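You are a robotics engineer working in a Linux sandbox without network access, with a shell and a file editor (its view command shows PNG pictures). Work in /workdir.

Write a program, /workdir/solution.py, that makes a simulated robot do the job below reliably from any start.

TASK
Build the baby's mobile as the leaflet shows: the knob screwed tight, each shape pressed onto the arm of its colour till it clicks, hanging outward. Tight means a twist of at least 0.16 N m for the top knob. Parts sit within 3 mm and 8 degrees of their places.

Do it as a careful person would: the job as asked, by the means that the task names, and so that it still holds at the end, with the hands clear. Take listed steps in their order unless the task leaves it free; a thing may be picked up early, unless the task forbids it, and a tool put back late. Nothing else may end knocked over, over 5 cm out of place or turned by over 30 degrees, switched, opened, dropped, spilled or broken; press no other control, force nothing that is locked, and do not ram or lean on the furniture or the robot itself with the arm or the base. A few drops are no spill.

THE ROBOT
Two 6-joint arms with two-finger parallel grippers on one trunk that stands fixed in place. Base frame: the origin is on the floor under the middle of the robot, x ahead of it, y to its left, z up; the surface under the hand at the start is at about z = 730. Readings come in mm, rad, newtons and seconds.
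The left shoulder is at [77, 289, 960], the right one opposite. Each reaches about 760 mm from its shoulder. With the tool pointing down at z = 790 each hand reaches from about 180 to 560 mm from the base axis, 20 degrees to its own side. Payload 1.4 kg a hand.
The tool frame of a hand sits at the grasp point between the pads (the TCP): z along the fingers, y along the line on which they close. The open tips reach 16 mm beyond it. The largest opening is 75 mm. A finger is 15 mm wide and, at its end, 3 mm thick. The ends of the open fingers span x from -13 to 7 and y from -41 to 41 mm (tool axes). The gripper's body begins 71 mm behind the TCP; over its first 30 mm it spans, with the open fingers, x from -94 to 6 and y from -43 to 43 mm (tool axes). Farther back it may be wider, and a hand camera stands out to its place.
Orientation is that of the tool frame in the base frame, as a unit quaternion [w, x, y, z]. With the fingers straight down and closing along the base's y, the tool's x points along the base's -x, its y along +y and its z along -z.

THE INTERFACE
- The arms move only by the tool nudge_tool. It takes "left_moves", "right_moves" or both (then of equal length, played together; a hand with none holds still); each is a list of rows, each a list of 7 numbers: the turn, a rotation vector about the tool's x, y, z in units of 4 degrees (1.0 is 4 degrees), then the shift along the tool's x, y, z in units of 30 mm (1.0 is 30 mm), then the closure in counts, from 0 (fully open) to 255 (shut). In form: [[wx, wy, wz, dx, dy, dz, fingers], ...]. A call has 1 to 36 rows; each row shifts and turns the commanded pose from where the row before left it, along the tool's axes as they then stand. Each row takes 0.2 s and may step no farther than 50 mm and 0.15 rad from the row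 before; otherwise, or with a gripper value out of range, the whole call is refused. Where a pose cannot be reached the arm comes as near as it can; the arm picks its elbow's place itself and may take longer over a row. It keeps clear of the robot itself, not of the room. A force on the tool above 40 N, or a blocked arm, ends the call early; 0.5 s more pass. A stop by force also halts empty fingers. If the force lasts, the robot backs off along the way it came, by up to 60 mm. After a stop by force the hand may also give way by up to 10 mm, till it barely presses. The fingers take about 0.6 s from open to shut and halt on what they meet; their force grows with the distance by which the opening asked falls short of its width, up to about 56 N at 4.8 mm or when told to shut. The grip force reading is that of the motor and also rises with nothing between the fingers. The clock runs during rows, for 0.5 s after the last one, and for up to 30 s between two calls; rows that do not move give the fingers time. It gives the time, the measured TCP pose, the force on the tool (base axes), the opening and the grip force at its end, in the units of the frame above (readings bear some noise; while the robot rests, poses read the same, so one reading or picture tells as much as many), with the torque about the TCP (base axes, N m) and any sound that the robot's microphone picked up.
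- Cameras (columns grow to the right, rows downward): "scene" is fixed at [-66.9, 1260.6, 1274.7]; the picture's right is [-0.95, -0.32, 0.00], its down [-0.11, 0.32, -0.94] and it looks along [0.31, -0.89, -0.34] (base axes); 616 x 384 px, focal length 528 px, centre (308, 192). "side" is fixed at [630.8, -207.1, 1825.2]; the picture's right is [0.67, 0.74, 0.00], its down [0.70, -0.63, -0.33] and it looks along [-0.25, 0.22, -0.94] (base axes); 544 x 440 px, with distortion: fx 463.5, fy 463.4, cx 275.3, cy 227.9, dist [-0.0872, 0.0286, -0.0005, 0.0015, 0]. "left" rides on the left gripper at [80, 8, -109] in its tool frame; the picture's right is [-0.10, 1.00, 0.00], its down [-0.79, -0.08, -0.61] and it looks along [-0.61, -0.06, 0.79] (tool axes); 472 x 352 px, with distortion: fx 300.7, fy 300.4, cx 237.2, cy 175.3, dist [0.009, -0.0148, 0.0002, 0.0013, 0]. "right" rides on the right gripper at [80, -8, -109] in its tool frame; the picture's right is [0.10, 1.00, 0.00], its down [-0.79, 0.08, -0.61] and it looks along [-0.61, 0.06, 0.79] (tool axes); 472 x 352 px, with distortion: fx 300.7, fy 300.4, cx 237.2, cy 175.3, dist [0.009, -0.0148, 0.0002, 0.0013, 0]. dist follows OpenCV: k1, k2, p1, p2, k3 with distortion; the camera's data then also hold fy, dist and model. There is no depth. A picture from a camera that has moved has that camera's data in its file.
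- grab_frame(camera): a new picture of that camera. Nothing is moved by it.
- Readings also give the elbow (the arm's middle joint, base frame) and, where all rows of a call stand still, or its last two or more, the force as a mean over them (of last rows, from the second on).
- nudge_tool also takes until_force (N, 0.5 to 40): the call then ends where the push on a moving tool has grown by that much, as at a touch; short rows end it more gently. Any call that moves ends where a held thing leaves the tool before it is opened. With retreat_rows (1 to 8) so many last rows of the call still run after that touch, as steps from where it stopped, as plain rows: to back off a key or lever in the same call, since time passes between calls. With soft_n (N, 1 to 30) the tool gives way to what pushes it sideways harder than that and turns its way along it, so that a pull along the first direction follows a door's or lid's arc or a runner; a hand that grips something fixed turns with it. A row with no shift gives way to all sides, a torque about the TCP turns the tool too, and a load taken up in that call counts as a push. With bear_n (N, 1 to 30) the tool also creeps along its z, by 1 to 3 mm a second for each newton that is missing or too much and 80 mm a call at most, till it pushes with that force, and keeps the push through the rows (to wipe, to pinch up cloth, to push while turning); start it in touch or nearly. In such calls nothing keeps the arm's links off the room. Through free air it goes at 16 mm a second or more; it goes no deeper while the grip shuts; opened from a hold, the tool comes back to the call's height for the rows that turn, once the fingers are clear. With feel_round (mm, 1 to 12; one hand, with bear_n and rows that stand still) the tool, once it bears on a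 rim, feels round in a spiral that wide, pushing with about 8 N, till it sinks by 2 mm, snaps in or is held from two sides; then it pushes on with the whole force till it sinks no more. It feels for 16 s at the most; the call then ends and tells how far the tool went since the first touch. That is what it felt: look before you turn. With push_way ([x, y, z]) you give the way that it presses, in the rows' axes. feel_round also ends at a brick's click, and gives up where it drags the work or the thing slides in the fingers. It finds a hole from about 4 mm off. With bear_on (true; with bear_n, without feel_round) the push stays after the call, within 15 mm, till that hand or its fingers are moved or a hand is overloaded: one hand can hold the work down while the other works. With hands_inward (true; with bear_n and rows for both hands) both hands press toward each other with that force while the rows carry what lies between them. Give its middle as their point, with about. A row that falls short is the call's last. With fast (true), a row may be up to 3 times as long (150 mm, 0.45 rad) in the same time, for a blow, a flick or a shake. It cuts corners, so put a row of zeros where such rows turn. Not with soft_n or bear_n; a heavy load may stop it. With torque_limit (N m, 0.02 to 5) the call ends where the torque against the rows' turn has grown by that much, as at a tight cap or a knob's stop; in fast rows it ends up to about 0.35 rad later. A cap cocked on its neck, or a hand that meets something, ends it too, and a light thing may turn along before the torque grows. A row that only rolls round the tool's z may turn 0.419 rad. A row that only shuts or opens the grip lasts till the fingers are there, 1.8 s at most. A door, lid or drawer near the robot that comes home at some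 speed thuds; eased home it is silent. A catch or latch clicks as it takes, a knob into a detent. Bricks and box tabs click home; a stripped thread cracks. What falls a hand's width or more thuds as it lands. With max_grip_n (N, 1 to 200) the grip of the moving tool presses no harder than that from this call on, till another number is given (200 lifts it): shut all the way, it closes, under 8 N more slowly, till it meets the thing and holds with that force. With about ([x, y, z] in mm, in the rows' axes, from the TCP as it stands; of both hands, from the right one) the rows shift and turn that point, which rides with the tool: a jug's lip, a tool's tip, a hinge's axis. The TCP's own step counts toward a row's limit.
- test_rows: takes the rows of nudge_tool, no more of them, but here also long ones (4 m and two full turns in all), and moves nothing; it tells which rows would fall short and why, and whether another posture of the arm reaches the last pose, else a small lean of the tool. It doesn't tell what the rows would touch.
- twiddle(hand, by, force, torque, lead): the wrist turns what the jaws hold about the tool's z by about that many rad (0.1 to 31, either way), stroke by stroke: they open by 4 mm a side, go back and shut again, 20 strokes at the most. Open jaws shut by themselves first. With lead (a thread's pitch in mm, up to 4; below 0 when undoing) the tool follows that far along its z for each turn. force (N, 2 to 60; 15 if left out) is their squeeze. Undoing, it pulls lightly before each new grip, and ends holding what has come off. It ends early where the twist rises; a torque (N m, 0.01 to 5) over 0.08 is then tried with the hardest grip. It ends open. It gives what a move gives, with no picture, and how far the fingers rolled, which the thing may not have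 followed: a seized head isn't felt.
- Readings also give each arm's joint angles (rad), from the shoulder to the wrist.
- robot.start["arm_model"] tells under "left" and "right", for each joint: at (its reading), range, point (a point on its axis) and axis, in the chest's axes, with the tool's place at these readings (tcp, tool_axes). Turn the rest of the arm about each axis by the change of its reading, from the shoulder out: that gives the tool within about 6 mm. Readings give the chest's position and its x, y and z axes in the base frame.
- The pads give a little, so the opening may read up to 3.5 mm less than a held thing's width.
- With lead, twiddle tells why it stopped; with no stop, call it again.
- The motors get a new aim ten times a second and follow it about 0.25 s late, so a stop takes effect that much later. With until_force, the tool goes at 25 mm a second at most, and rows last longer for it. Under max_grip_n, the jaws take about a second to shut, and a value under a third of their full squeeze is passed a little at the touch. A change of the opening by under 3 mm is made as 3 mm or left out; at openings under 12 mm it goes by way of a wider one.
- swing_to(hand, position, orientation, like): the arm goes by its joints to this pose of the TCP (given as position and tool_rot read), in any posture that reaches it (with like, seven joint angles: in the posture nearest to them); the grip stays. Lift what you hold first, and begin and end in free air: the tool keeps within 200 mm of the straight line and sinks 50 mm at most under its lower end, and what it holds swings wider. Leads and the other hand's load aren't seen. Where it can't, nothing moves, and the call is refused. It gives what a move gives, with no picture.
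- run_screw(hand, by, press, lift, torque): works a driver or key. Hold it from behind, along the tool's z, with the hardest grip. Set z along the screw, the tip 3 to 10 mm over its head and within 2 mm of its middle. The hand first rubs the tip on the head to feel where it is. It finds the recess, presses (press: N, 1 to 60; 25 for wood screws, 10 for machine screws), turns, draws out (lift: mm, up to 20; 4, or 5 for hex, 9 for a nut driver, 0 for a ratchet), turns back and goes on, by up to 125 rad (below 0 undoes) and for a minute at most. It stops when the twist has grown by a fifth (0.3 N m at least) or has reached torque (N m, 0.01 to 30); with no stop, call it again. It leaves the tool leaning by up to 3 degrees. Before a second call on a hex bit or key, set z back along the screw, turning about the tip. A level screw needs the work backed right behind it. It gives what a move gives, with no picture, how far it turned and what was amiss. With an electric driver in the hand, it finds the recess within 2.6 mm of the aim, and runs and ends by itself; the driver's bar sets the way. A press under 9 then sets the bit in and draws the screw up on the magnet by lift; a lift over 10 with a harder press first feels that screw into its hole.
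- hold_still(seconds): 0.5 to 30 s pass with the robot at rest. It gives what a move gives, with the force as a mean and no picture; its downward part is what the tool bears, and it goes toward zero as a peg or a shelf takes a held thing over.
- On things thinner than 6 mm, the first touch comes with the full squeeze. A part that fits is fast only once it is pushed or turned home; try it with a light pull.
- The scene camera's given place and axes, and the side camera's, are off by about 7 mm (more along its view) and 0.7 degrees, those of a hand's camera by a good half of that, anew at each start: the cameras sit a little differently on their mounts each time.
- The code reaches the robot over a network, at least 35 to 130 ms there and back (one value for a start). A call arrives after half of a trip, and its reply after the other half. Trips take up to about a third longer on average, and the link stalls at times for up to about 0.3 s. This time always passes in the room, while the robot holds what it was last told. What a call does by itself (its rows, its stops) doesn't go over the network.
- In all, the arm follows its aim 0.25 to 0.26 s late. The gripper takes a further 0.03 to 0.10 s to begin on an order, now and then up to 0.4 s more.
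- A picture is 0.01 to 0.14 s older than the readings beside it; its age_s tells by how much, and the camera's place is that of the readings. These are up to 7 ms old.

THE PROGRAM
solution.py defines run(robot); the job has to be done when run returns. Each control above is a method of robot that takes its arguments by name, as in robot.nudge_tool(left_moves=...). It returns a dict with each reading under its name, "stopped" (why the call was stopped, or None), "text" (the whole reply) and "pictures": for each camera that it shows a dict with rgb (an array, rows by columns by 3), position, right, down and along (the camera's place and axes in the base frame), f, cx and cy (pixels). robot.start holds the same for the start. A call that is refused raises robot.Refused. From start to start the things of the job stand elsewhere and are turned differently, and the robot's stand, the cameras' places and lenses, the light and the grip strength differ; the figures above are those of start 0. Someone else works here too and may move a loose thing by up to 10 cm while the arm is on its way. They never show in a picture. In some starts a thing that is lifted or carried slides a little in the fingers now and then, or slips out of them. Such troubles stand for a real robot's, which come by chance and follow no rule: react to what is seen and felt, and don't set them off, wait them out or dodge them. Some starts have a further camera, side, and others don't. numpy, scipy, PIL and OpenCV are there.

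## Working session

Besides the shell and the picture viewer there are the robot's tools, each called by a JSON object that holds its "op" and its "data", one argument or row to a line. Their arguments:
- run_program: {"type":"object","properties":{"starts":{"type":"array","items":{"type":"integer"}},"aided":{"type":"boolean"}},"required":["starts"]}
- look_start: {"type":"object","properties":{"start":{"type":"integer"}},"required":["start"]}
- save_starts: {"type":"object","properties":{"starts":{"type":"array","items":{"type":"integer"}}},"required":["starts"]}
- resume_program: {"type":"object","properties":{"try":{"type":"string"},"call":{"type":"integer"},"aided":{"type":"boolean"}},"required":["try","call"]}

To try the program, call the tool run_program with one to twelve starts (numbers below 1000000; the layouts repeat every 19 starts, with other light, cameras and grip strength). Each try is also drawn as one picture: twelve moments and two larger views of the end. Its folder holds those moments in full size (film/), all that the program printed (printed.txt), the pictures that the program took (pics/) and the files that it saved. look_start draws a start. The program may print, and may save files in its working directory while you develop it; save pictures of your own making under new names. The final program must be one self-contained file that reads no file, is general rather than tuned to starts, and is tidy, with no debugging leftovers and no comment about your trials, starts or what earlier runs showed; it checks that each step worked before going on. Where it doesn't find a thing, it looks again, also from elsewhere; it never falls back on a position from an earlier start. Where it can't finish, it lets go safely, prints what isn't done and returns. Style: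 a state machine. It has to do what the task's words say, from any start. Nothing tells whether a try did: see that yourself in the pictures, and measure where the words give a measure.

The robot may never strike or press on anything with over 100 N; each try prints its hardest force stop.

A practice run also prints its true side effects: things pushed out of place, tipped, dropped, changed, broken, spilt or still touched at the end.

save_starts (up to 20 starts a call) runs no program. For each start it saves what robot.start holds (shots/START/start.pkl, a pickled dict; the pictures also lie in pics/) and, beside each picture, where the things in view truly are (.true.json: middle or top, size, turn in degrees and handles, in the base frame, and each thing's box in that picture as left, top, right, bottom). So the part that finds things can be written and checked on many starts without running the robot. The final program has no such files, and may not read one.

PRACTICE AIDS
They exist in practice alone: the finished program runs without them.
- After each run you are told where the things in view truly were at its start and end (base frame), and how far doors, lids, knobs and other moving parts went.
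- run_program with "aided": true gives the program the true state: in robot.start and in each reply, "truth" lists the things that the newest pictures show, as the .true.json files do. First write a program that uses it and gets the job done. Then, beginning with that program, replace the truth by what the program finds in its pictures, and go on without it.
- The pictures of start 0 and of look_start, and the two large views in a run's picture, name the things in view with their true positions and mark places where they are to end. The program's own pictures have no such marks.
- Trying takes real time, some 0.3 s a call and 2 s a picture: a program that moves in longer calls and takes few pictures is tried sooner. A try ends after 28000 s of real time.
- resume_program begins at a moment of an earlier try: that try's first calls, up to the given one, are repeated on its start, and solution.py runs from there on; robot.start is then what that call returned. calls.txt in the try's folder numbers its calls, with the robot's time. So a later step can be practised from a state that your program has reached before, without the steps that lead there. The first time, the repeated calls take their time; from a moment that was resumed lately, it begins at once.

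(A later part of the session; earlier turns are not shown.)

```bash
cd /workdir; cat src/e_vis.py | head -c 11100
```

```text
# ---------------------------------------------------------------------------------------------------------------------
# Seeing

# Hue in degrees, saturation and least brightness of each colour; a later entry overrides an earlier one.
PALETTE = [("green", (63, 148), (0.12, 1), 0.04), ("wood", (21, 55), (0.28, 1), 0.25), ("white", (20, 89), (0, 0.28), 0.3),
           ("white", (-15, 345), (0, 0.12), 0.45), ("pink", (-15, 19), (0.15, 1), 0.2), ("red", (-15, 20), (0.6, 1), 0.12),
           ("orange", (20, 29), (0.46, 1), 0.3), ("orange", (20, 34.5), (0.7, 1), 0.22), ("yellow", (43.5, 62), (0.7, 1), 0.27),
           ("yellow", (43.5, 60), (0.45, 1), 0.6), ("teal", (149, 186), (0.26, 1), 0.08), ("blue", (186, 235), (0.16, 1), 0.08),
           ("purple", (250, 345), (0.15, 1), 0.08)]
FELT = np.array([52, 71, 42])  # its colour once a camera is balanced
LAST_ROW = 262  # farther down, a hand's camera sees little but its own gripper
SWELL = 0.3  # pixels
FINEST = 110.0  # from nearer than this, a picture shows more detail than the models have
NEAREST, CLOSE, ODDNESS = 50.0, 400.0, 0.3
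WOBBLE = adjoint(shift(z=15)) @ spread(0.15, 0.1, 0.7, 1.0) @ adjoint(shift(z=15)).T  # of the mast in its socket
RANDOM = np.random.default_rng(1)

Outline = namedtuple("Outline", "points round normals outer colours lengths share")
Match = namedtuple("Match", "pose information gradient support filled clean surprise length share")


class Picture:
    """A picture without its lens's distortion, with a colour's number for each pixel."""

    def __init__(self, shot, balance):
        self.focal = np.array([shot["f"], shot.get("fy", shot["f"])])
        self.centre = np.array([shot["cx"], shot["cy"]]) - 0.5
        lens = np.array([[self.focal[0], 0, self.centre[0]], [0, self.focal[1], self.centre[1]], [0, 0, 1]])
        rgb = np.asarray(shot["rgb"], np.float32) / 255
        maps = cv2.initUndistortRectifyMap(lens, np.array(shot.get("dist", [0.0] * 5)), None, lens, rgb.shape[1::-1],
                                           cv2.CV_32FC1)
        self.rgb = cv2.remap(rgb, *maps, cv2.INTER_CUBIC, borderMode=cv2.BORDER_REPLICATE).clip(0, 1) * balance
        self.light = 255 * self.rgb
        self.size = np.array([rgb.shape[1], LAST_ROW])
        hue, saturation, value = cv2.split(cv2.cvtColor(cv2.GaussianBlur(self.rgb, (0, 0), 0.7), cv2.COLOR_RGB2HSV))
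        hue = (hue + 15) % 360 - 15
        self.vivid = (saturation > 0.68) & (value > 0.2) & (hue > 32)
        self.labels = np.zeros(hue.shape, np.uint8)
        for colour, (hue0, hue1), (saturation0, saturation1), least in PALETTE:
            fits = (hue >= hue0) & (hue < hue1) & (saturation >= saturation0) & (saturation <= saturation1)
            self.labels[fits & (value > least)] = COLOURS.index(colour)
        self.blurs = {}

    def pixels(self, points):
        return points[..., :2] / np.maximum(points[..., 2:], 1e-3) * self.focal + self.centre

    def rays(self, pixels):
        flat = (np.atleast_2d(pixels) - self.centre) / self.focal
        return np.column_stack([flat, np.ones(len(flat))])

    def shows(self, pixels, border=3):
        return ((pixels > border) & (pixels < self.size - 1 - border)).all(-1)

    def share_of(self, colours, pixels, blur):
        """How much there is of each colour round the pixel that goes with it; pixels is (tries, colours, 2)."""
        shares = np.zeros(pixels.shape[:2], np.float32)
        for colour in np.unique(colours):
            if (colour, blur) not in self.blurs:
                self.blurs[colour, blur] = cv2.GaussianBlur((self.labels == colour).astype(np.float32), (0, 0), blur)
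            at = np.ascontiguousarray(pixels[:, colours == colour], np.float32)
            shares[:, colours == colour] = cv2.remap(self.blurs[colour, blur], at, None, cv2.INTER_LINEAR,
                                                     borderMode=cv2.BORDER_REPLICATE)
        return shares

    def project(self, outline, pose):
        """The outline's pixels, and how they move with a twist of the pose."""
        seen = carried(pose, outline.points)
        by_point = np.concatenate([np.tile(np.eye(2), (len(seen), 1, 1)), -(seen[:, :2] / seen[:, 2:])[:, :, None]], 2)
        by_shift = by_point * (self.focal / seen[:, 2:])[:, :, None] @ pose[:3, :3]
        slopes = np.concatenate([by_shift, np.cross(outline.points[:, None], by_shift)], 2)
        slopes[outline.round, :, 5] = 0
        return self.pixels(seen), slopes

    def outline(self, model, pose, screens):
        """The samples of the model's edges that show in the picture; screens are meshes that may hide them."""
        seen = carried(pose, model.points)
        facing = np.einsum("nki,ni->nk", model.normals[model.sides], inverse(pose)[:3, 3] - model.points) > 0
        outer = facing[:, 0] != facing[:, 1]
        keep = np.flatnonzero((outer | (model.sharp & facing[:, 0])) & (seen[:, 2] > NEAREST))
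        keep = keep[first_hit(seen[keep, :2] / seen[keep, 2:], carried(pose, model.verts), model.faces) > seen[keep, 2] - 0.3]
        whole = max(1, outer[keep].sum())
        keep = keep[self.shows(self.pixels(seen[keep]))]
        for screen in screens:
            keep = keep[first_hit(seen[keep, :2] / seen[keep, 2:], *screen) > seen[keep, 2] - 1.0]
        along = self.pixels(seen[keep] + model.steps[keep] @ pose[:3, :3].T) - self.pixels(seen[keep])
        lengths = norm(along, axis=1) + 1e-9
        normals = along[:, ::-1] * (1, -1) / lengths[:, None] * np.where(facing[keep, 0], -1, 1)[:, None]
        colours = model.colours[np.where(facing[keep, 0], model.sides[keep, 0], model.sides[keep, 1])]
        return Outline(model.points[keep], model.round[keep], normals, outer[keep], colours, np.minimum(lengths, 6),
                       outer[keep].sum() / whole)

    def edges(self, outline, pixels, reach):
        """For each sample, how far along its normal the likeliest edge lies, and that edge's contrast."""
        steps = np.arange(-np.ceil(2.5 * reach + 3), np.ceil(2.5 * reach + 3) + 0.1, 0.5)
        at = (pixels[:, None] + outline.normals[:, None] * steps[:, None]).astype(np.float32)
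        aside = (0.8 * outline.normals[:, None, ::-1] * (1, -1)).astype(np.float32)
        profile = sum(cv2.remap(self.light, at + k * aside, None, cv2.INTER_CUBIC, borderMode=cv2.BORDER_REPLICATE)
                      for k in (-1, 0, 1)) / 3
        contrast = norm(profile[:, 4:] - profile[:, 2:-2], axis=2)[:, :-2]
        contrast = np.pad(contrast, ((0, 0), (3, 3)))
        own = self.share_of(outline.colours, at.transpose(1, 0, 2), 0.6).T
        agreement = (0.3 + np.roll(own, 3, 1)) * (1.3 - np.roll(own, -3, 1))
        peaks = (contrast > np.roll(contrast, 1, 1)) & (contrast >= np.roll(contrast, -1, 1))
        score = peaks * np.sqrt(contrast) * np.exp(-0.5 * (steps / (1.3 * reach)) ** 2)
        best = (score * np.where(outline.outer[:, None], agreement, 1))[:, 4:-4].argmax(1) + 4
        before, top, after = (contrast[np.arange(len(best)), best + k] for k in (-1, 0, 1))
        offset = steps[best] + (0.25 * (before - after) / np.minimum(before - 2 * top + after, -1e-6)).clip(-0.5, 0.5)
        return offset, top * peaks[np.arange(len(best)), best]

    def search(self, model, pose, cov, screens):
        """Brings the model's silhouette roughly over the patch of its colours, within what cov allows."""
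        guess, stiffness, reach = pose, np.linalg.inv(cov), None
        for blur in (16, 8, 4, 4, 2, 2):
            outline = self.outline(model, guess, screens)
            pick = np.flatnonzero(outline.outer)
            pick = pick[::len(pick) // 70 + 1]
            if len(pick) < 6:
                break
            pixels, slopes = (part[pick] for part in self.project(outline, guess))
            motion = np.einsum("nki,nkj->ij", slopes, slopes) / (2 * len(pick))
            if np.trace(motion @ cov) < (0.8 * blur) ** 2:
                continue
            scatter = 1.7 * cov if reach is None else np.linalg.inv(stiffness + motion / reach ** 2)
            tries = RANDOM.standard_normal((500, 6)) @ np.linalg.cholesky(scatter).T * RANDOM.uniform(0.2, 1.2, (500, 1))
            tries[0] = 0
            at, step = pixels + np.einsum("nki,ti->tnk", slopes, tries), outline.normals[pick] * blur
            colours = outline.colours[pick]
            score = (self.share_of(colours, at - step, blur) - self.share_of(colours, at + step, blur)).mean(1)
            away = tries + between(pose, guess)
            score = 30 * score / max(score.max(), 0.02) - 0.5 * np.einsum("ti,ij,tj->t", away, stiffness, away)
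            guess, reach = guess @ untwist(tries[np.argsort(score)[-4:]].mean(0)), 0.8 * blur
        return guess

    def match(self, model, pose, cov, screens):
        """Fits the model's edges to the picture's, from a pose with this covariance. None if too little of it shows."""
        cov = cov + spread(0.02, 0.02, 0.01, 0.01)
        guess, stiffness = self.search(model, pose, cov, screens), np.linalg.inv(cov)
        for reach in (2.5, 1.8, 1.2, 0.9, 0.8):
            if reach in (2.5, 1.2):
                outline = self.outline(model, guess, screens)
                if outline.lengths[outline.outer].sum() < 30:
                    return None
            pixels, slopes = self.project(outline, guess)
            offset, contrast = self.edges(outline, pixels, reach)
            slopes = np.einsum("nk,nki->ni", outline.normals, slopes)
            coarseness = np.maximum(1, FINEST / carried(guess, outline.points)[:, 2].clip(NEAREST))
            trust = outline.lengths * np.clip((contrast - 2.5) / 12, 0, 1) * np.where(outline.outer, 1, 0.5 / reach)
            trust /= (0.35 * coarseness) ** 2 * max(6, trust.sum() / 35)
            away, step, swell = between(pose, guess), np.zeros(6), 0.0
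            for scale in (1.0, 0.6, 0.45):
                errors = (offset - slopes @ step - swell * outline.outer) / coarseness
                weights = trust / (1 + (errors / (scale * reach)) ** 2)
                # Blur swells or shrinks the whole silhouette alike, which must not be taken for a change of distance.
                swelling = weights * outline.outer / (weights @ outline.outer + 1 / SWELL ** 2)
                weighted = slopes * weights[:, None] - np.outer(swelling, (weights * outline.outer) @ slopes)
                information = weighted.T @ slopes
                step = np.linalg.solve(information + stiffness, weighted.T @ offset - stiffness @ away)
                swell = swelling @ (offset - slopes @ step)
            guess, offset = guess @ untwist(step), offset - slopes @ step
        counted = outline.lengths * outline.outer * (outline.colours != COLOURS.index("steel"))
        inside, outside = self.share_of(outline.colours, pixels + np.multiply.outer((-1.8, 2.5), outline.normals), 0.6)
        support, filled, clean = (counted @ value / max(counted.sum(), 1) for value in
                                  ((np.abs(offset) < 0.9 * coarseness) & (contrast > 4), inside > 0.35, outside < 0.5))
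        away = between(pose, guess)
      
```

```bash
cd /workdir; cat dev/z9.py; dev/r.sh dev/z9.py 045 | cut -c1-250 | head -30; ./ff 045_start49 0 3000 | grep -A22 "PRESS heart" | head -60 | cut -c1-200
```

```text
import re,glob
num=lambda s:[float(x) for x in s.split()]
for run in sorted(glob.glob('runs/'+sys.argv[1]+'_start*')):
    C=pickle.load(open(run+'/calls.pkl','rb'));T={}
    for c in C:
        for t in c[3].get('truth') or []: T[t['name']]=t
    out=[];part=None
    for l in open(run+'/log.txt'):
        m=re.search(r'== HANG_ON (\S+)',l)
        if m: part=m.group(1);pr=None;fit=None
        if '== CHOOSE' in l: part=None
        if not part: continue
        m=re.search(r' fit \[(.*?)\]',l)
        if m: fit=num(m.group(1))
        m=re.search(r' press (\d+) (\S+) \[(.*?)\]',l)
        if m: pr=m.group(1),m.group(2)[0],num(m.group(3));n=1
        m=re.search(r' seated \[(.*?)\]',l)
        if m:
            arm=seats_of(None,part)[0].parent;tr=(T[TRUE[part]]['yaw']-T[TRUE[arm]]['yaw']+90)%180-90
            out.append('%s %s y%.0f/%.0f/%.0f/%.0f'%(part[:2],''.join(pr[:2]) if pr else '-',fit[5] if fit else 99,pr[2][5] if pr else 99,num(m.group(1))[5],tr))
    print(run[14:],' | '.join(out))
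15 fi 12T y-0/-0/-4/-4 | cl 22T y-0/0/1/1 | he - y-1/99/-3/-3 | he 16T y0/-0/-3/-3 | mo 22T y-0/-1/0/0 | st 8T y0/-0/-1/1 | su 16T y-0/-0/-4/-4
16 fi 22T y-0/0/-4/-4 | cl 22T y0/0/0/0 | su 16T y0/1/2/4 | he 16T y0/0/1/0 | mo 16T y0/0/-0/-1 | st 12T y0/1/1/3
17 cl 12T y0/-0/-4/-4 | fi 16T y-0/0/-2/-3 | su 16T y-1/0/1/0 | he 22T y1/-1/-2/-3 | st 8T y-0/0/1/2 | mo 12T y0/1/5/-3
18 fi 16T y-0/-0/-4/-4 | cl 22T y-0/0/1/0 | su 12T y0/0/3/4 | st 12T y0/-0/2/2 | he 22T y2/0/-0/-2
38 fi 22T y-0/1/-3/-3 | cl 16T y-0/0/3/3 | mo 22T y-0/1/-1/-2 | st 12T y0/0/2/2 | he 22T y0/1/1/0 | su 16T y0/-0/-3/-3
39 cl 12T y0/0/-3/-4 | fi 16T y-0/-0/-1/-1 | su 16T y1/1/5/3 | mo 22T y-0/1/-2/-2 | he 16T y1/1/3/3 | st 12T y0/0/3/3
44 st 12T y-0/0/4/4 | fi 16T y-0/0/1/0 | cl 16T y-0/0/1/1 | mo 22T y1/-1/1/2 | su 8T y-0/-1/-0/0
45 cl 16T y-0/-0/-4/-4 | fi 16T y-0/-0/-3/-3 | he 16T y0/-0/-3/-4 | mo 16T y0/1/-3/-3 | st 8T y-0/0/0/0 | su 22T y0/1/-0/0
47 cl 16T y-1/-0/-4/-4 | fi 12T y0/-0/-1/-1 | mo 16T y-0/-0/0/0 | st 12T y0/0/3/4 | he 16T y0/-0/1/-1 | su 16T y-0/-1/-4/-5
48 fi 12T y-0/1/-3/-3 | cl 16T y0/0/-0/0 | su 22T y0/0/-0/-1 | he 16T y0/0/0/1 | mo 12T y-0/0/-3/-3 | st 8T y-0/0/1/1
49 fi 22T y-0/0/-4/-4 | cl 16T y-0/-0/0/0 | su 22T y-0/0/4/5 | he 28F y1/1/3/0 | he 22T y0/1/0/0 | mo 22T y0/-0/0/0 | st 12T y1/0/-0/-1
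50 st 12T y0/0/-1/-2 | fi 16T y-0/0/-0/0 | cl 16T y0/-0/0/0 | he 22T y0/2/2/3 | mo 12T y1/0/-1/0 | su 16T y-0/-0/0/1
[726] == PRESS heart
[727] press 8 False [ 0.07 -1.4 -0.53 -0.79 -0.38 0.17] [0.71 0.75 7.43] [308, 39, 760], -119.0, 0 [307, 36, 856], -178.0, 2)
[728] press 12 False [ 1.19 -3.21 -3.23 -1.09 -0.16 0.46] [ 1.08 -0.01 10.95] [308, 39, 760], -119.0, 0 [307, 35, 856], -178.0, 3)
[729] press 16 False [ 2.15 -4.32 -5.54 -1.29 -0.56 0.4 ] [ 1.82 -0.51 12.34] [308, 39, 760], -119.0, 0 [307, 35, 856], -179.0, 3)
[730] press 16 False [ 2.65 -5.42 -6.23 -1.31 1.6 0.47] [ 0.39 -0.2 11.73] [308, 39, 760], -119.0, 0 [306, 34, 856], -179.0, 3)
[731] press 16 False [ 1.57 -6.03 -5.04 -1.74 -3.11 0.3 ] [2.62 0.7 8.57] [308, 39, 760], -119.0, 0 [307, 35, 856], -179.0, 3)
[732] press 16 False [ 2.05 -5.5 -5.65 0.4 -1.01 0.16] [ 1.74 0.14 11.55] [308, 39, 760], -119.0, 0 [306, 35, 856], -179.0, 3)
[733] press 16 False [ 1.65 -2.29 -5.34 -2.78 -0.74 0.36] [ 2.05 -0.95 10.62] [308, 39, 760], -119.0, 0 [308, 35, 856], -179.0, 3)
[734] press 22 False [ 4.47 -5.72 -8.15 -1.97 -1.05 0.42] [-1.51 1.03 12.31] [308, 39, 760], -119.0, 0 [306, 33, 856], -179.0, 4)
[735] press 22 False [ 4.37 -5.46 -8.37 -1.67 1.11 0.33] [ 0.52 -1.08 15.07] [308, 39, 760], -119.0, 0 [306, 34, 856], -179.0, 4)
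[736] press 22 False [ 2.55 -6.62 -7.28 -2.16 -3.38 0.55] [ 3.2 -0.35 13.07] [308, 39, 760], -119.0, 0 [307, 35, 856], -179.0, 3)
[737] press 22 False [ 3.49 -7.08 -8.45 0.02 -1.22 0.47] [ 1.05 0.01 15.67] [308, 39, 760], -119.0, 0 [306, 34, 856], -179.0, 4)
[738] press 22 False [ 3.39 -3.07 -7.82 -2.86 -0.99 0.36] [ 1.91 -3.11 13.57] [308, 39, 760], -119.0, 0 [307, 34, 856], -179.0, 4)
[739] press 28 False [ 4.25 -7.05 -10.18 -2.28 -1.18 0.55] [-0.27 1.22 16.16] [308, 40, 760], -119.0, 0 [306, 33, 856], -179.0, 4)
[740] press 28 False [ 4.53 -5.94 -11.16 -2.24 0.6 0.38] [ 1.97 -2.5 20.4 ] [308, 40, 760], -119.0, 0 [306, 34, 856], -179.0, 4)
[741] press 28 False [ 4.07 -6.76 -9.38 -2.42 -3.26 0.91] [-0.28 1.35 14.74] [308, 40, 760], -119.0, 0 [306, 34, 856], -179.0, 4)
[742] press 28 False [ 5.67 -9.22 -12.14 -0.52 -1.7 0.98] [ 0.28 0.98 17.51] [308, 40, 760], -119.0, 0 [305, 33, 857], -179.0, 4)
[743] press 28 False [ 4. -4.61 -9.49 -3.8 -1.14 0.51] [ 1.81 -2.84 18.98] [308, 40, 760], -119.0, 0 [307, 34, 856], -179.0, 4)
[744] == RELEASE heart
[746] == VERIFY heart
[750] seated [ 0.17 -0.68 1.87 -0.55 0.46 2.98] [ 1.02 -1.4 ] 0.18438459060502876
[750] verify (heart): it hasn't gone home
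[750] == RECOVER heart
--
[786] == PRESS heart
[787] press 8 False [ 0.9 -2.15 -0.37 -0.45 -0.45 0.47] [-0.73 2.11 8.96] [308, 40, 760], -119.0, 0 [306, 36, 856], -179.0, 3)
[788] press 12 False [ 1.47 -1.96 -1. -0.21 -0.32 0.44] [ 0.05 0.92 11.92] [308, 40, 760], -119.0, 0 [306, 35, 856], -179.0, 3)
[789] press 16 False [ 1.65 -0.87 -1.51 -0.4 -0.58 0.22] [ 2.21 -0.46 15.08] [308, 40, 760], -119.0, 0 [306, 35, 856], -179.0, 3)
[790] press 16 False [ 2.8 -1.11 -2. -0.3 1.54 -0. ] [-0.09 0.16 15.12] [308, 40, 760], -119.0, 0 [305, 35, 856], -179.0, 4)
[791] press 16 False [ 0.94 -1.82 -1.41 -0.47 -2.84 0.52] [ 5.08 -0.33 13.83] [308, 40, 760], -119.0, 0 [306, 35, 856], -179.0, 3)
[792] press 16 False [ 2.24 -3.28 -2.21 1.2 -0.65 0.55] [ 0.45 1.81 13.62] [308, 40, 760], -119.0, 0 [305, 35, 856], -179.0, 4)
[793] press 16 False [ 1.93 1.01 -2.15 -2.01 -0.82 -0.33] [ 4.39 -1.78 13.56] [308, 40, 760], -119.0, 0 [306, 35, 856], -179.0, 4)
[794] press 22 False [ 1.77 -2.23 -2.59 -0.49 -0.88 0.42] [ 1.78 1.51 19.24] [308, 40, 760], -119.0, 0 [305, 34, 856], -179.0, 4)
[795] press 22 False [ 2.29 -1.49 -3.02 -0.19 1.11 0.26] [ 1.21 0.27 18.21] [308, 40, 760], -119.0, 0 [305, 34, 856], -179.0, 4)
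[796] nudge_tool heard: snap
[796] press 22 True [ 1.11 -1.86 -3.2 -0.81 -2.86 0.51] [ 5.3 0.32 18.21] [308, 40, 760], -119.0, 0 [306, 35, 856], -179.0, 4)
[797] == RELEASE heart
[799] == VERIFY heart
[801] seated [ 0.09 0.01 -0.03 -0.62 -0.01 0.33] [ 1.73 -0.1 ] 0.11576653417594401
[801] == CHOOSE heart
[801] == TURN knob
[808] top grip 31.8 51.0
[809] hub stroke 112.5 120 [-1.62 -5.6 -1.8 ] [-0.06 0.17 0.32] [0.88 1.69 1.54]
[814] after turn [309.29 41.79 739.03] [0.19 0. ] [301, 38, 760], 145.0, 0 [301, 38, 856], 81.0, 0)
[814] == CHOOSE knob
[814] == LOCATE foot
[817] == CHOOSE foot
```

```bash
cd /workdir; cat > dev/y4.py <<'EOF'
import re
for run in sys.argv[2:]:
    part=sys.argv[1];arm=seats_of(None,part)[0].parent
    L=open(rundir(run)+'/log.txt').read().split('\n');a=next(int(l[1:].split()[0]) for l in L if f'== PRESS {part}' in l);b=next(int(l[1:].split()[0]) for l in L if f'== VERIFY {part}' in l and int(l[1:].split()[0])>a)
    pr={int(l[1:].split()[0]):re.sub(' +',' ',l.split('press')[1].split(') ')[0].split("('foot")[0]) for l in L if ' press ' in l and 'True [' in l or 'False [' in l}
    print(run,part)
    for n,nm,kw,o in pickle.load(open(rundir(run)+'/calls.pkl','rb')):
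        T={t['name']:t for t in o.get('truth') or []}
        if a-5<=n<=b+2 and (nm!='grab_frame' or n>b):
            print(' ',n,*[f"{k[:4]} {T[TRUE[k]]['yaw']:.0f}/{T[TRUE[k]]['tilt']}" for k in ('foot','mast',arm,part) if TRUE[k] in T],T.get(TRUE[part],{}).get('centre'),pr.get(n,''))
EOF
dev/r.sh dev/y4.py fish 045_start15 045_start18;  dev/r.sh dev/y4.py sun 045_start49 045_start47
```

```text
045_start15 fish
  499 foot 113/0 mast -72/0 pink 46/0 fish 46/1 [236.0, -1.0, 927.0] 
  502 foot 113/0 mast -72/0 pink 46/0 fish 46/2 [235.0, -2.0, 918.0] 
  505 foot 113/0 mast -69/3 pink 49/3 fish 46/1 [234.0, -9.0, 910.0]  8 False [ 2.05 2.62 -0.3 0.84 -0.76 -0.01] [-1.52 0.21 8.76] 
  506 foot 113/0 mast -68/3 pink 50/3 fish 46/3 [235.0, -10.0, 908.0]  12 True [ 2.56 3.44 -1.7 1.18 -0.78 -0.07] [3.07 1.94 8.61] 
  507 foot 113/0 mast -68/2 pink 50/2 fish 46/2 [237.0, -7.0, 910.0] 
  508 foot 113/0 mast -68/2 pink 50/2 fish 46/2 [239.0, -9.0, 910.0] 
  509 foot 113/0 mast -68/2 pink 50/2 fish 46/2 [239.0, -9.0, 910.0] 
  510 foot 113/0 mast -68/2 pink 50/2 fish 46/2 [239.0, -9.0, 910.0] 
  511 foot 113/0 mast -68/2 pink 50/2 fish 46/2 [239.0, -9.0, 910.0] 
045_start18 fish
  481 foot 165/0 mast 101/0 pink 39/0 fish 39/1 [269.0, 28.0, 926.0] 
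  484 foot 165/0 mast 101/0 pink 40/0 fish 39/1 [269.0, 28.0, 918.0] 
  487 foot 165/0 mast 104/3 pink 43/3 fish 39/1 [267.0, 20.0, 910.0]  8 False [ 1.89 2.93 -0.61 0.68 -0.61 -0.17] [-1.84 -0.04 9.08] 
  488 foot 165/0 mast 105/3 pink 43/3 fish 39/2 [267.0, 19.0, 909.0]  12 False [ 2.23 3.5 -1.49 0.93 -0.81 -0.21] [ 2.89 1.66 10.56] 
  489 foot 165/0 mast 105/3 pink 43/3 fish 39/2 [266.0, 18.0, 908.0]  16 False [ 2.71 4.27 -2.55 1.29 -1.04 -0.27] [ 2.87 1.66 16.04] 
  490 foot 165/0 mast 105/4 pink 43/4 fish 39/4 [266.0, 18.0, 906.0]  16 True [ 4.11 4.35 -3.88 1.16 1.08 -0.14] [ 0.65 1.29 16.1 ] 
  491 foot 165/0 mast 105/2 pink 43/2 fish 39/2 [270.0, 22.0, 910.0] 
  492 foot 165/0 mast 105/2 pink 43/2 fish 39/2 [270.0, 21.0, 910.0] 
  493 foot 165/0 mast 105/2 pink 43/2 fish 39/2 [270.0, 21.0, 910.0] 
  494 foot 165/0 mast 105/2 pink 43/2 fish 39/2 [270.0, 21.0, 910.0] 
  495 foot 165/0 mast 105/2 pink 43/2 fish 39/2 [270.0, 21.0, 910.0] 
045_start49 sun
  644 foot -171/0 mast 133/0 oran -100/0 sun -100/0 [288.0, -72.0, 928.0] 
  647 foot -171/0 mast 133/0 oran -101/0 sun -100/2 [287.0, -72.0, 917.0] 
  650 foot -171/0 mast 131/2 oran -103/2 sun -99/2 [285.0, -75.0, 913.0]  8 False [-1.41 -2.34 0.5 -0.2 -0.06 0.75] [ 1.89 -0.77 8.79] 
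  651 foot -171/0 mast 129/2 oran -104/2 sun -99/2 [283.0, -76.0, 912.0]  12 False [-0.69 -3.66 -0.4 -0.5 -0.16 0.68] [1.92 0.02 9.75] 
  652 foot -171/0 mast 129/3 oran -104/3 sun -99/3 [282.0, -77.0, 911.0]  16 False [ 0.37 -5.08 -1.67 -0.87 -0.1 0.67] [ 2.35 -1.2 11.45] 
  653 foot -171/0 mast 129/3 oran -104/3 sun -99/4 [282.0, -78.0, 910.0]  16 False [ 1.46 -4.54 -2.08 -0.88 2. 0.86] [ 1.8 -0.98 13.1 ] 
  654 foot -171/0 mast 129/3 oran -104/3 sun -99/1 [281.0, -79.0, 911.0]  16 False [ 0.51 -5.6 -2.03 -1.15 -2.46 0.81] [ 2.55 -0.27 8.5 ] 
  655 foot -171/0 mast 129/3 oran -104/3 sun -99/2 [282.0, -78.0, 910.0]  16 False [ 1.09 -5.52 -3.23 0.93 -0.21 0.76] [ 1.73 -0.91 12.61] 
  656 foot -171/0 mast 129/3 oran -104/3 sun -99/3 [282.0, -78.0, 910.0]  16 False [ 0.77 -3.73 -2.04 -2.35 -0.29 0.8 ] [ 1.16 -1.11 9.38] 
  657 foot -171/0 mast 129/4 oran -104/4 sun -100/2 [279.0, -80.0, 908.0]  22 False [ 2.43 -7.81 -5.76 -2.2 -0.62 0.48] [ 0.33 1.12 13.46] 
  658 foot -171/0 mast 129/4 oran -104/4 sun -99/4 [280.0, -79.0, 908.0]  22 True [ 2.81 -6.45 -7. -1.7 1.34 0.45] [ 0.36 -0.81 13.83] 
  659 foot -171/0 mast 129/2 oran -105/2 sun -100/2 [282.0, -75.0, 912.0] 
  660 foot -171/0 mast 129/2 oran -105/2 sun -100/2 [282.0, -75.0, 912.0] 
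  661 foot -171/0 mast 129/2 oran -105/2 sun -100/2 [283.0, -75.0, 912.0] 
  662 foot -171/0 mast 129/2 oran -105/2 sun -100/2 [283.0, -75.0, 912.0] 
  663 foot -171/0 mast 129/2 oran -105/2 sun -100/2 [283.0, -75.0, 912.0] 
045_start47 sun
  1467 foot 139/0 mast 74/0 oran -104/0 sun -104/1 [266.0, 26.0, 928.0] 
  1470 foot 139/0 mast 74/0 oran -104/0 sun -104/1 [266.0, 25.0, 919.0] 
  1473 foot 139/0 mast 77/2 oran -101/2 sun -104/2 [267.0, 20.0, 912.0]  8 False [ 0.96 2.54 -0.66 0.04 -0.22 -0.6 ] [-1.38 1.4 6.75] 
  1474 foot 139/0 mast 78/3 oran -100/3 sun -104/3 [268.0, 19.0, 911.0]  12 False [ 1.68 2.6 -1.98 0.21 -0.14 -0.71] [0.12 1.77 9.65] 
  1475 foot 139/0 mast 78/3 oran -100/3 sun -105/3 [269.0, 18.0, 910.0]  16 True [ 2.52 3.57 -4.22 0.21 -0.57 -0.78] [ 2.82 0.56 13.69] 
  1476 foot 139/0 mast 78/2 oran -100/2 sun -104/2 [268.0, 20.0, 911.0] 
  1477 foot 139/0 mast 79/0 oran -99/0 sun -104/0 [273.0, 25.0, 915.0] 
  1478 foot 139/0 mast 79/0 oran -99/0 sun -104/0 [273.0, 25.0, 915.0] 
  1479 foot 139/0 mast 79/0 oran -99/0 sun -104/0 [273.0, 25.0, 915.0] 
  1480 foot 139/0 mast 79/0 oran -99/0 sun -104/0 [273.0, 25.0, 915.0] 
```

```bash
cd /workdir; cat > dev/y5.py <<'EOF'
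# y5.py BATCH : final true yaws
import re
w60=lambda a:(a+30)%60-30
for run in sorted(glob.glob('runs/'+sys.argv[1]+'_start*')):
    C=pickle.load(open(run+'/calls.pkl','rb'));T={};L=open(run+'/log.txt').read().split('\n')
    marks={int(l[1:].split()[0]):l.split()[3] for l in L if '== TIGHTEN' in l}
    first=next((int(l[1:].split()[0]) for l in L if re.search('== (PICK (cloud|fish|sun|moon|star|heart).*seat|TURN)',l)),None)
    if first: marks[first]='after'
    def rel():
        y=lambda n:T[TRUE[n]]['yaw']
        return 'm/f %+.0f arms/m '%w60(y('mast')-y('foot'))+' '.join('%+.0f'%w60(y(a)-y('mast')) for a in ARMS)
    out=[]
    for c in C:
        for t in c[3].get('truth') or []: T[t['name']]=t
        if c[0] in marks: out.append(rel())
    print(run[14:],' | '.join(out),'| END',rel(),'shapes/m',' '.join('%+.0f'%w60(T[TRUE[s]]['yaw']-T[TRUE['mast']]['yaw']) for s in SHAPES), 'tilt',T[TRUE['mast']]['tilt'])
EOF
dev/r.sh dev/y5.py 045
```

```text
15 m/f -3 arms/m -1 +0 +0 | m/f -5 arms/m -2 -2 -2 | END m/f -3 arms/m +0 +1 +1 shapes/m +1 -3 +1 +1 -2 -3 tilt 0
16 m/f -3 arms/m +0 +0 +0 | m/f -4 arms/m -1 -1 -1 | END m/f -3 arms/m +3 +3 +3 shapes/m +3 -1 +2 +6 +3 +7 tilt 0
17 m/f -4 arms/m -2 -1 -1 | m/f -4 arms/m -2 -2 -1 | END m/f -2 arms/m -6 -5 -5 shapes/m -10 -8 -8 -4 -8 -5 tilt 0
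18 m/f -3 arms/m +0 +0 +1 | m/f -4 arms/m -2 -2 -1 | END m/f +0 arms/m +2 +2 +2 shapes/m +2 -2 -6 +4 +0 +6 tilt 1
38 m/f -4 arms/m -1 -1 +0 | m/f -5 arms/m -2 -2 -1 | END m/f -2 arms/m -4 -4 -4 shapes/m -1 -7 -6 -2 -4 -7 tilt 0
39 m/f +0 arms/m -1 -1 +1 | m/f -5 arms/m +0 +0 +0 | END m/f +1 arms/m +5 +6 +5 shapes/m +1 +5 +3 +8 +9 +8 tilt 0
44 m/f -4 arms/m +0 -1 +0 | m/f -4 arms/m -2 -3 -2 | END m/f -1 arms/m +5 +4 +5 shapes/m +6 +4 +7 +9 +0 +5 tilt 0
45 m/f -3 arms/m -1 +0 -1 | m/f -4 arms/m -2 -1 -2 | END m/f -1 arms/m -6 -5 -6 shapes/m -10 -8 -9 -6 -9 -6 tilt 0
47 m/f -2 arms/m +0 +0 +0 | m/f -4 arms/m -1 +0 -1 | END m/f -2 arms/m +2 +3 +2 shapes/m -2 +2 +2 +6 +2 -3 tilt 0
48 m/f -4 arms/m +0 +0 -1 | m/f -4 arms/m -2 -2 -2 | END m/f +1 arms/m +4 +4 +4 shapes/m +4 +1 +1 +5 +5 +3 tilt 0
49 m/f -2 arms/m -1 +0 -1 | m/f -4 arms/m -2 -2 -2 | END m/f -2 arms/m -5 -5 -5 shapes/m -5 -9 -5 -6 -5 +0 tilt 0
50 m/f -3 arms/m -2 +0 +0 | m/f -4 arms/m -2 +0 +0 | END m/f -4 arms/m -5 -3 -3 shapes/m -5 -3 -3 -7 +0 -2 tilt 0
```

```bash
cd /workdir; cat > dev/y6.py <<'EOF'
# y6.py BATCH : slip of the arms on the mast in each turn
import re
w60=lambda a:(a+30)%60-30
for run in sorted(glob.glob('runs/'+sys.argv[1]+'_start*')):
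    C=pickle.load(open(run+'/calls.pkl','rb'));T={};L=open(run+'/log.txt').read().split('\n')
    marks={int(l[1:].split()[0]):float(l.split()[4]) for l in L if 'hub stroke' in l}
    y=lambda n:T[TRUE[n]]['yaw']
    rel=lambda:(w60(y('mast')-y('foot')),np.mean([w60(y(a)-y('mast')) for a in ARMS]),wrapped(y('knob')-y('mast')))
    out=[];prev=None
    for c in C:
        for t in c[3].get('truth') or []: T[t['name']]=t
        if c[0]+1 in marks: prev=rel()
        if c[0]-3 in marks: r=rel();out.append('%+.0f: m%+.0f>%+.0f a%+.0f>%+.0f k%+.0f'%(-marks[c[0]-3],prev[0],r[0],prev[1],r[1],wrapped(r[2]-prev[2])))
    print(run[14:],' | '.join(out))
print([t for t in T.values() if 'knob' in t['name']])
EOF
dev/r.sh dev/y6.py 045; tail -5 runs/045_start15/printed.txt; tail -3 runs/045_start15/calls.txt
```

```text
15 -90: m-2>-4 a-2>-3 k+0 | -52: m-5>-4 a-3>-4 k+0 | +105: m-2>+4 a-4>-2 k+2 | +75: m+3>+3 a-2>-1 k+1 | +22: m+2>+4 a-2>+1 k+3 | +105: m+1>+4 a+1>+3 k+2 | +75: m+2>+4 a+3>+5 k+1 | -120: m+0>-4 a+5>+0 k-4 | -0: m-3>-3 a+1>+1 k+0
16 +142: m+0>+4 a-1>+1 k+1 | -60: m-1>-5 a+0>-4 k-4 | +90: m+0>+4 a-5>-3 k+1 | +75: m+0>+4 a-3>-2 k+1 | +15: m+0>+5 a-2>+2 k+4 | -0: m-3>-3 a+3>+3 k+0
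17 -135: m-1>-3 a-2>-3 k+0 | -90: m-2>-4 a-3>-4 k-1 | -30: m-5>-4 a-4>-4 k+0 | -120: m-2>-4 a-5>-5 k+0 | -0: m-2>-2 a-6>-5 k+0
18 +158: m+0>+4 a-2>+0 k+2 | +60: m+0>+4 a-1>+2 k+2
38 +98: m-2>+4 a-3>+2 k+4 | +105: m+0>+4 a+1>+3 k+2 | +75: m+2>+4 a+3>+6 k+3 | -98: m+2>-5 a+6>-4 k-9 | +98: m-2>+4 a-4>-3 k+1 | -120: m-2>-4 a-3>-3 k+0 | -0: m-2>-2 a-4>-4 k+0
39 -75: m-1>-4 a-1>-4 k-2 | -45: m-5>-4 a-3>-5 k-1 | +98: m+0>+3 a-4>-3 k+1 | +22: m+0>+5 a-3>+5 k+8 | -38: m-1>-5 a+6>+3 k-1 | +120: m-1>+4 a+3>+5 k+1 | +120: m+3>+4 a+4>+5 k+2 | +38: m+0>+5 a+6>+5 k-1 | +135: m-2>+5 a+6>+6 k+0 | +45: m+3>+5 a+6>+5 k-1 | -0: m+1>+1 a+5>+5 k+0
44 +98: m-4>+4 a-3>+1 k+3 | -82: m-1>-3 a-0>-1 k-1 | +90: m-1>+4 a-0>+2 k+3 | +90: m+4>+4 a+2>+5 k+2 | -0: m-1>-1 a+5>+5 k+0
45 -98: m-1>-4 a-1>-4 k-2 | -112: m-1>-4 a-3>-6 k-2 | -45: m-5>-5 a-5>-5 k+0 | -120: m-2>-5 a-5>-5 k+0 | -0: m-1>-1 a-6>-6 k+0
47 -98: m-5>-4 a-1>-2 k+0 | +98: m+0>+4 a-1>+0 k+2 | +68: m+2>+4 a+1>+1 k+0 | +15: m+3>+5 a+2>+2 k+0 | +60: m-1>+5 a+2>+6 k+4 | -105: m-2>-4 a+6>+3 k-2 | -15: m-4>-5 a+3>+2 k-1 | -0: m-2>-2 a+2>+2 k+0
48 -68: m-1>-5 a-2>-3 k-1 | -90: m-5>-4 a-3>-6 k-2 | -98: m-1>-4 a-6>-6 k+0 | -22: m-4>-5 a-6>-6 k+0 | +75: m-2>+4 a-6>-4 k+2 | +98: m+3>+3 a-4>+5 k+8 | -0: m+1>+1 a+4>+4 k+0
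49 +165: m+0>+5 a-2>+6 k+7 | +15: m+3>+4 a+6>+7 k+0 | +60: m-2>+4 a+7>+7 k-1 | -112: m-2>-4 a+7>-6 k-10 | -0: m-2>-2 a-5>-5 k+0
50 -112: m-2>-5 a-1>-2 k-1 | -30: m-5>-4 a-3>-4 k+0 | -0: m-4>-4 a-4>-4 k+1
[{'name': 'top knob', 'centre': [375.0, -35.0, 961.0], 'size': [30.0, 30.0, 25.0], 'yaw': 61.0, 'tilt': 0, 'foot_top_z': [949.0, 974.0]}]
[612 1115s] press (heart): out of the right hand's reach
[617 1120s] verify (heart): it hasn't gone home
[965 1901s] The mobile is built.
calls 965 clock 1901 real 3099 cpu 245
963 1895.0 s grab_frame
964 1899.4 s nudge_tool
965 1900.8 s nudge_tool
```

```bash
cd /workdir; cat > dev/y7.py <<'EOF'
import re
num=lambda s:[float(x) for x in s.split()]
rows=[]
for run in sorted(glob.glob('runs/'+sys.argv[1]+'_start*')):
    C=pickle.load(open(run+'/calls.pkl','rb'));T={}
    for c in C:
        for t in c[3].get('truth') or []: T[t['name']]=t
    part=None
    for l in open(run+'/log.txt'):
        m=re.search(r'== PRESS (\S+)',l)
        if m: part=m.group(1);ys=[0]
        m=re.search(r' press (\d+) (\S+) \[(.*?)\]',l)
        if m:
            ys.append(num(m.group(3))[1])
            if m.group(2)=='True':
                arm=seats_of(None,part)[0].parent;rows.append((ys[-2],(T[TRUE[part]]['yaw']-T[TRUE[arm]]['yaw']+90)%180-90))
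R=np.array(rows);print(len(R),np.corrcoef(R.T)[0,1],np.polyfit(*R.T,1));print(sorted((round(a),int(b)) for a,b in rows))
for g,c in ((0.5,2),(0.7,2.5),(1,2.5),(1,3)): e=R[:,1]+np.clip(g*R[:,0],-c,c);print(g,c,e.std(),np.abs(e).max())
print(R[:,1].std())
EOF
dev/r.sh dev/y7.py 045; ./ff 045_start16 585 596; ./ff 045_start38 503 512; cat > dev/y8.py <<'EOF'
r,n=sys.argv[1],int(sys.argv[2]);j=job_of(r,n)
for s,h in j.hands.items(): print(s,'cmd',arm_joints(s,h.command).round(3),'is',h.joints.round(3),'droop',h.droop.round(3))
for k,nm,kw,o in pickle.load(open(rundir(r)+'/calls.pkl','rb')):
    if n-2<=k<=n and nm!='grab_frame': print(k,nm,{a:len(b) if isinstance(b,list) else b for a,b in kw.items()},{a:b for a,b in o.items() if 'joint' in a or 'force' in a or a=='stopped' or ' ' in a and a[0] in 'lr'})
EOF
dev/r.sh dev/y8.py 045_start16 592;dev/r.sh dev/y8.py 045_start38 508
```

```text
71 -0.7615210400595457 [-0.62 -0.01]
[(-8, 5), (-6, 0), (-4, 2), (-4, 3), (-3, 2), (-3, 2), (-3, 3), (-3, 3), (-3, 4), (-3, 4), (-2, -1), (-2, -1), (-2, 0), (-2, 1), (-2, 3), (-2, 4), (-2, 4), (-1, -3), (-1, 0), (-1, 1), (-1, 3), (-1, 3), (0, -3), (0, -1), (0, -1), (0, 0), (0, 0), (0, 1), (0, 1), (0, 1), (0, 2), (1, -4), (1, -2), (1, -2), (1, -1), (1, 0), (1, 0), (1, 0), (1, 0), (1, 0), (1, 0), (1, 0), (2, -4), (2, -3), (2, -3), (2, -3), (2, 0), (2, 0), (2, 0), (2, 0), (2, 1), (3, -5), (3, -4), (3, -4), (3, -4), (3, -1), (3, 0), (3, 0), (4, -4), (4, -4), (4, -3), (4, -3), (4, -2), (5, -4), (5, -3), (5, -3), (5, -2), (6, -4), (8, -4), (8, -4), (9, -3)]
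0.5 2 1.7375952276533388 3.7
0.7 2.5 1.5988265643466597 3.623
1 2.5 1.6084836335150745 3.89
1 3 1.576213047124849 3.89
2.5327844409660925
--- 045_start16 585-596
[587] fit [ 6.1 -7.01 12.33 0.05 1.82 -2.71] 0.97 [ 0.28 0.25 -0.77] mast [356.45 33.4 ] [-0.08 -1.67]
[592] hang_on (cloud): the left hand hasn't followed its command
[592] == RECOVER cloud
[595] == CHOOSE cloud
[595] == CARRY cloud
--- 045_start38 503-512
[503] lifted 17.0 [ 0.1 -0.24 -0.12 0.18 -1.64 -0.44]
[503] == CARRY fish
[506] == HANG_ON fish
[508] hang_on (fish): the left hand hasn't followed its command
[508] == RECOVER fish
[511] == CHOOSE fish
[511] == CARRY fish
left cmd [ 0.28 -1.16  2.18  1.31  1.16  1.01] is [ 0.37 -1.16  2.18  1.26  1.23  1.07] droop [-0.01  0.   -0.   -0.   -0.01 -0.01]
right cmd [0.92 0.53 1.23 1.29 1.38 1.78] is [0.92 0.53 1.23 1.29 1.38 1.78] droop [-0. -0.  0.  0. -0. -0.]
590 nudge_tool {'right_moves': 9} {'stopped': None, 'left_force': [-1.2, 0.3, 2.1], 'left_finger_force': 0.1, 'left_joint angles': [0.562, -1.014, 0.0, 1.995, 1.328, 1.377, -1.213], 'right_force': [0.8, 0.5, -0.9], 'right_finger_force': 52.2, 'right_joint angles': [0.918, 0.532, 0.0, 1.227, 1.293, 1.381, 1.782], "right joints allow a turn about the tool's z of": [0.175, -4.014]}
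591 nudge_tool {'right_moves': 9} {'stopped': None, 'left_force': [-0.8, -0.2, 1.5], 'left_finger_force': 0.0, 'left_joint angles': [0.562, -1.014, 0.0, 1.995, 1.328, 1.377, -1.213], 'right_force': [3.6, 4.1, 1.6], 'right_finger_force': 52.1, 'right_joint angles': [0.918, 0.531, 0.0, 1.229, 1.293, 1.381, 1.782], "right joints allow a turn about the tool's z of": [0.175, -4.014]}
592 nudge_tool {'left_moves': 34} {'stopped': None, 'left_force': [0.7, 0.2, 3.0], 'left_mean force': [-0.53, 0.12, 1.29], 'left_finger_force': 0.1, 'left_joint angles': [0.377, -1.162, 0.0, 2.18, 1.265, 1.23, 1.073], 'right_force': [2.6, 3.3, 1.0], 'right_mean force': [2.68, 3.31, 0.6], 'right_finger_force': 52.0, 'right_joint angles': [0.918, 0.531, 0.0, 1.23, 1.293, 1.381, 1.784], "left joints allow a turn about the tool's z of": [2.269, 0.0]}
left cmd [ 1.12 -0.8   1.85  1.43  1.58  0.56] is [ 1.18 -0.8   1.85  1.42  1.61  0.6 ] droop [-0.  0. -0.  0. -0. -0.]
right cmd [1.21 0.36 1.32 1.3  1.79 1.25] is [1.21 0.36 1.31 1.32 1.8  1.26] droop [-0.   -0.    0.   -0.01 -0.   -0.  ]
507 nudge_tool {'left_moves': 2} {'stopped': None, 'left_force': [1.2, -0.6, 1.0], 'left_mean force': [1.63, 0.27, 0.63], 'left_finger_force': 0.0, 'left_joint angles': [-0.349, -0.101, 0.0, 1.649, 1.501, 1.573, -0.002], 'right_force': [-1.4, -1.0, 0.8], 'right_mean force': [-0.52, 0.03, 1.46], 'right_finger_force': 56.3, 'right_joint angles': [1.208, 0.356, 0.0, 1.312, 1.318, 1.798, 1.262], "left joints allow a turn about the tool's z of": [2.094, -2.094]}
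508 nudge_tool {'left_moves': 34} {'stopped': None, 'left_force': [0.3, 0.3, 0.7], 'left_mean force': [0.34, 0.61, 1.19], 'left_finger_force': 0.0, 'left_joint angles': [1.173, -0.799, 0.0, 1.854, 1.422, 1.606, 0.602], 'right_force': [-1.1, 0.0, 0.4], 'right_mean force': [-0.63, -0.98, 0.35], 'right_finger_force': 56.2, 'right_joint angles': [1.208, 0.358, 0.0, 1.312, 1.318, 1.796, 1.26], "left joints allow a turn about the tool's z of": [1.396, -1.222]}
```

```bash
cd /workdir; grep -h "reach\|joint 4" runs/045_start*/printed.txt | grep -v "no grasp" | cut -c1-200; for r in 44 50; do cat runs/045_start$r/printed.txt | cut -c1-220; done; cat > dev/y8.py <<'EOF'
for a in sys.argv[1:]:
    r,n=a.split(':');j=job_of('045_start'+r,int(n));h=j.hand
    print(a,j.part,h.side,'cmd',arm_joints(h.side,h.command).round(2),'is',h.joints.round(2),'leeway %.2f'%leeway(h.joints),'cost %.1f'%j.plan.cost)
print(LOWEST,HIGHEST)
EOF
dev/r.sh dev/y8.py 15:612 $(grep -h "reach" runs/045_start44/printed.txt | sed 's/^\[\([0-9]*\) .*/44:\1/') 50:713
```

```text
[612 1115s] press (heart): out of the right hand's reach
[367 630s] slide_on (orange/purple arm): out of the left hand's reach
[612 1151s] hang_on (heart): out of the right hand's reach
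[649 1212s] release (heart): out of the right hand's reach
[713 1336s] carry (moon): the right hand was stopped: row 13 (row 13: joint 4 at its end (1 is at the shoulder); short by 10.0 mm and 0.017 rad)
[612 1151s] hang_on (heart): out of the right hand's reach
[649 1212s] release (heart): out of the right hand's reach
[859 1647s] The mobile is built.
calls 859 clock 1647 real 2702 cpu 197
[689 1282s] pick (moon): the fingers are 0 mm apart, not 49
[713 1336s] carry (moon): the right hand was stopped: row 13 (row 13: joint 4 at its end (1 is at the shoulder); short by 10.0 mm and 0.017 rad)
[922 1716s] The mobile is built.
calls 922 clock 1716 real 2629 cpu 194
15:612 heart right cmd [ 0.35  0.23  2.64 -1.28  0.31  0.04] is [ 0.36  0.22  2.64 -1.28  0.31  0.04] leeway 0.26 cost 1.0
44:612 heart right cmd [-0.03 -0.68  2.75  0.1   0.25 -0.67] is [-0.03 -0.68  2.74  0.12  0.26 -0.68] leeway 0.21 cost 1.1
44:649 heart right cmd [-0.09 -0.6   2.88 -0.06  0.2  -0.7 ] is [-0.09 -0.61  2.88 -0.07  0.2  -0.7 ] leeway 0.07 cost 1.2
50:713 moon right cmd [-0.24  0.67  0.44  1.38  2.15  0.03] is [-0.24  0.67  0.44  1.38  2.15  0.03] leeway -0.06 cost 0.4
[-2.   -1.3   0.5  -1.54  0.04 -2.06] [2.   2.05 2.95 1.54 3.11 2.06]
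```

```bash
cd /workdir; ./ff 045_start50 680 716; cat > dev/y8.py <<'EOF'
r='045_start50';j=job_of(r,712);h=j.hand;print('cmd',arm_joints('right',h.command).round(2),h.joints.round(2));c=h.command
for k,nm,kw,o in pickle.load(open(rundir(r)+'/calls.pkl','rb')):
    if k==713:
        for row in kw['right_moves']:
            c=c@untwist(np.r_[np.array(row[3:6])*30,np.array(row[:3])*4*DEGREE]);print(arm_joints('right',c).round(2),c[:3,3].round())
        print(o['text'][:700])
EOF
dev/r.sh dev/y8.py
```

```text
--- 045_start50 680-716
[688] at grasp [-1.63 0.3 0.12] [-0.9 0.5 2.2]
[689] gripped 0.0 48.52561962247334
[689] pick (moon): the fingers are 0 mm apart, not 49
[689] == RECOVER moon
[693] == CHOOSE moon
[693] == LOCATE moon
[696] == CHOOSE moon
[696] == LOCATE sun
[698] == CHOOSE sun
[698] == PICK moon right cost 4.0 w 18 [413. 180.] lean 21/20
[708] at grasp [-1.17 0.28 0.5 ] [-7.9 2.4 0.4]
[709] gripped 16.3 18.0
[711] lifted 16.3 [ 1.11 -0.15 -0.43 -0.47 0.31 0.49]
[711] == CARRY moon
[713] nudge_tool right hand out of reach, approached as far as the arm can: row 13 (row 13: joint 4 at its end (1 is at the shoulder); short by 10.0 mm and 0.017 rad)
[713] carry (moon): the right hand was stopped: row 13 (row 13: joint 4 at its end (1 is at the shoulder); short by 10.0 mm and 0.017 rad)
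[713] == RECOVER moon
[716] == CHOOSE moon
[716] == CARRY moon
cmd [-0.23  1.1   0.85  1.1   1.91 -0.01] [-0.23  1.14  0.8   1.14  1.93 -0.01]
[-0.23  1.14  0.78  1.15  1.96 -0.02] [ 514. -472.  813.]
[-0.23  1.17  0.72  1.2   2.01 -0.03] [ 511. -478.  814.]
[-0.23  1.14  0.71  1.22  2.02 -0.02] [ 514. -481.  833.]
[-0.23  1.1   0.7   1.24  2.03 -0.02] [ 517. -484.  858.]
[-0.23  1.04  0.68  1.27  2.04 -0.01] [ 518. -487.  889.]
[-0.24  0.98  0.67  1.3   2.05 -0.01] [ 517. -490.  924.]
[-0.24  0.91  0.65  1.33  2.07  0.  ] [ 513. -493.  962.]
[-0.24  0.84  0.63  1.36  2.09  0.01] [ 506. -495. 1000.]
[-0.25  0.77  0.61  1.39  2.1   0.01] [ 496. -496. 1036.]
[-0.25  0.71  0.59  1.42  2.12  0.02] [ 484. -496. 1069.]
[-0.25  0.65  0.57  1.45  2.13  0.03] [ 472. -496. 1097.]
[-0.25  0.61  0.56  1.47  2.14  0.03] [ 461. -496. 1119.]
[-0.26  0.57  0.55  1.49  2.15  0.03] [ 453. -495. 1134.]
[-0.23  0.58  0.56  1.48  2.13  0.  ] [ 460. -486. 1131.]
[-0.21  0.58  0.56  1.46  2.12 -0.03] [ 467. -476. 1128.]
[-0.18  0.59  0.57  1.45  2.1  -0.07] [ 476. -464. 1124.]
[-0.15  0.6   0.58  1.44  2.08 -0.11] [ 485. -451. 1120.]
[-0.12  0.6   0.59  1.42  2.06 -0.16] [ 494. -436. 1115.]
[-0.08  0.61  0.6   1.41  2.04 -0.21] [ 504. -419. 1110.]
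[-0.04  0.62  0.61  1.39  2.02 -0.26] [ 513. -401. 1105.]
[ 0.    0.63  0.62  1.37  1.99 -0.32] [ 523. -380. 1099.]
[ 0.04  0.63  0.63  1.35  1.96 -0.38] [ 531. -358. 1093.]
[ 0.09  0.64  0.64  1.33  1.94 -0.45] [ 540. -334. 1086.]
[ 0.14  0.65  0.65  1.31  1.91 -0.51] [ 547. -308. 1079.]
[ 0.19  0.66  0.66  1.28  1.88 -0.58] [ 553. -281. 1072.]
[ 0.24  0.67  0.68  1.26  1.85 -0.65] [ 558. -253. 1065.]
[ 0.29  0.68  0.69  1.24  1.82 -0.72] [ 561. -223. 1058.]
[ 0.34  0.69  0.7   1.22  1.78 -0.79] [ 562. -193. 1050.]
[ 0.39  0.7   0.72  1.19  1.75 -0.86] [ 561. -161. 1043.]
[ 0.44  0.71  0.73  1.17  1.72 -0.94] [ 559. -130. 1035.]
[ 0.49  0.72  0.74  1.14  1.69 -1.01] [ 554.  -98. 1028.]
[ 0.55  0.74  0.76  1.12  1.66 -1.08] [ 547.  -66. 1020.]
[ 0.6   0.74  0.77  1.1   1.63 -1.15] [ 538.  -35. 1013.]
[ 0.65  0.75  0.78  1.08  1.6  -1.21] [ 528.   -5. 1006.]
[ 0.69  0.76  0.8   1.06  1.57 -1.28] [515.  23. 999.]
[ 0.74  0.77  0.81  1.03  1.54 -1.34] [502.  51. 993.]
clock: 1335.5
left_position: [262.8, 373.9, 1044.3]
left_tool_rot: [0.042, -0.173, 0.984, 0.008]
left_force: [-1.2, -1.4, -1.0]
left_wrist_torque: [-0.05, 0.0, 0.06]
left_opening: 75.0
left_finger_force: 0.1
left_joint angles: [-0.347, -0.093, 0.0, 1.644, 1.504, 1.573, 0.0]
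left_elbow: [56.1, 297.9, 1223.0]
right_position: [496.7, -499.8, 1132.3]
right_tool_rot: [0.275, 0.212, 0.887, -0.303]
right_force: [-5.2, -0.2, -6.6]
right_wrist_torque: [-0.24, -1.06, 0.03]
right_opening: 16.3
right_finger_force: 58.0
right_joint angles: [-0.239, 0.675, 0.0, 0.433, 1.382, 2.154, 0.026]
right_elbow: [239.9, -343.8, 1166.0]
right hand out of reach, approached as far as the arm can: row 13 (row 13: joint 
```

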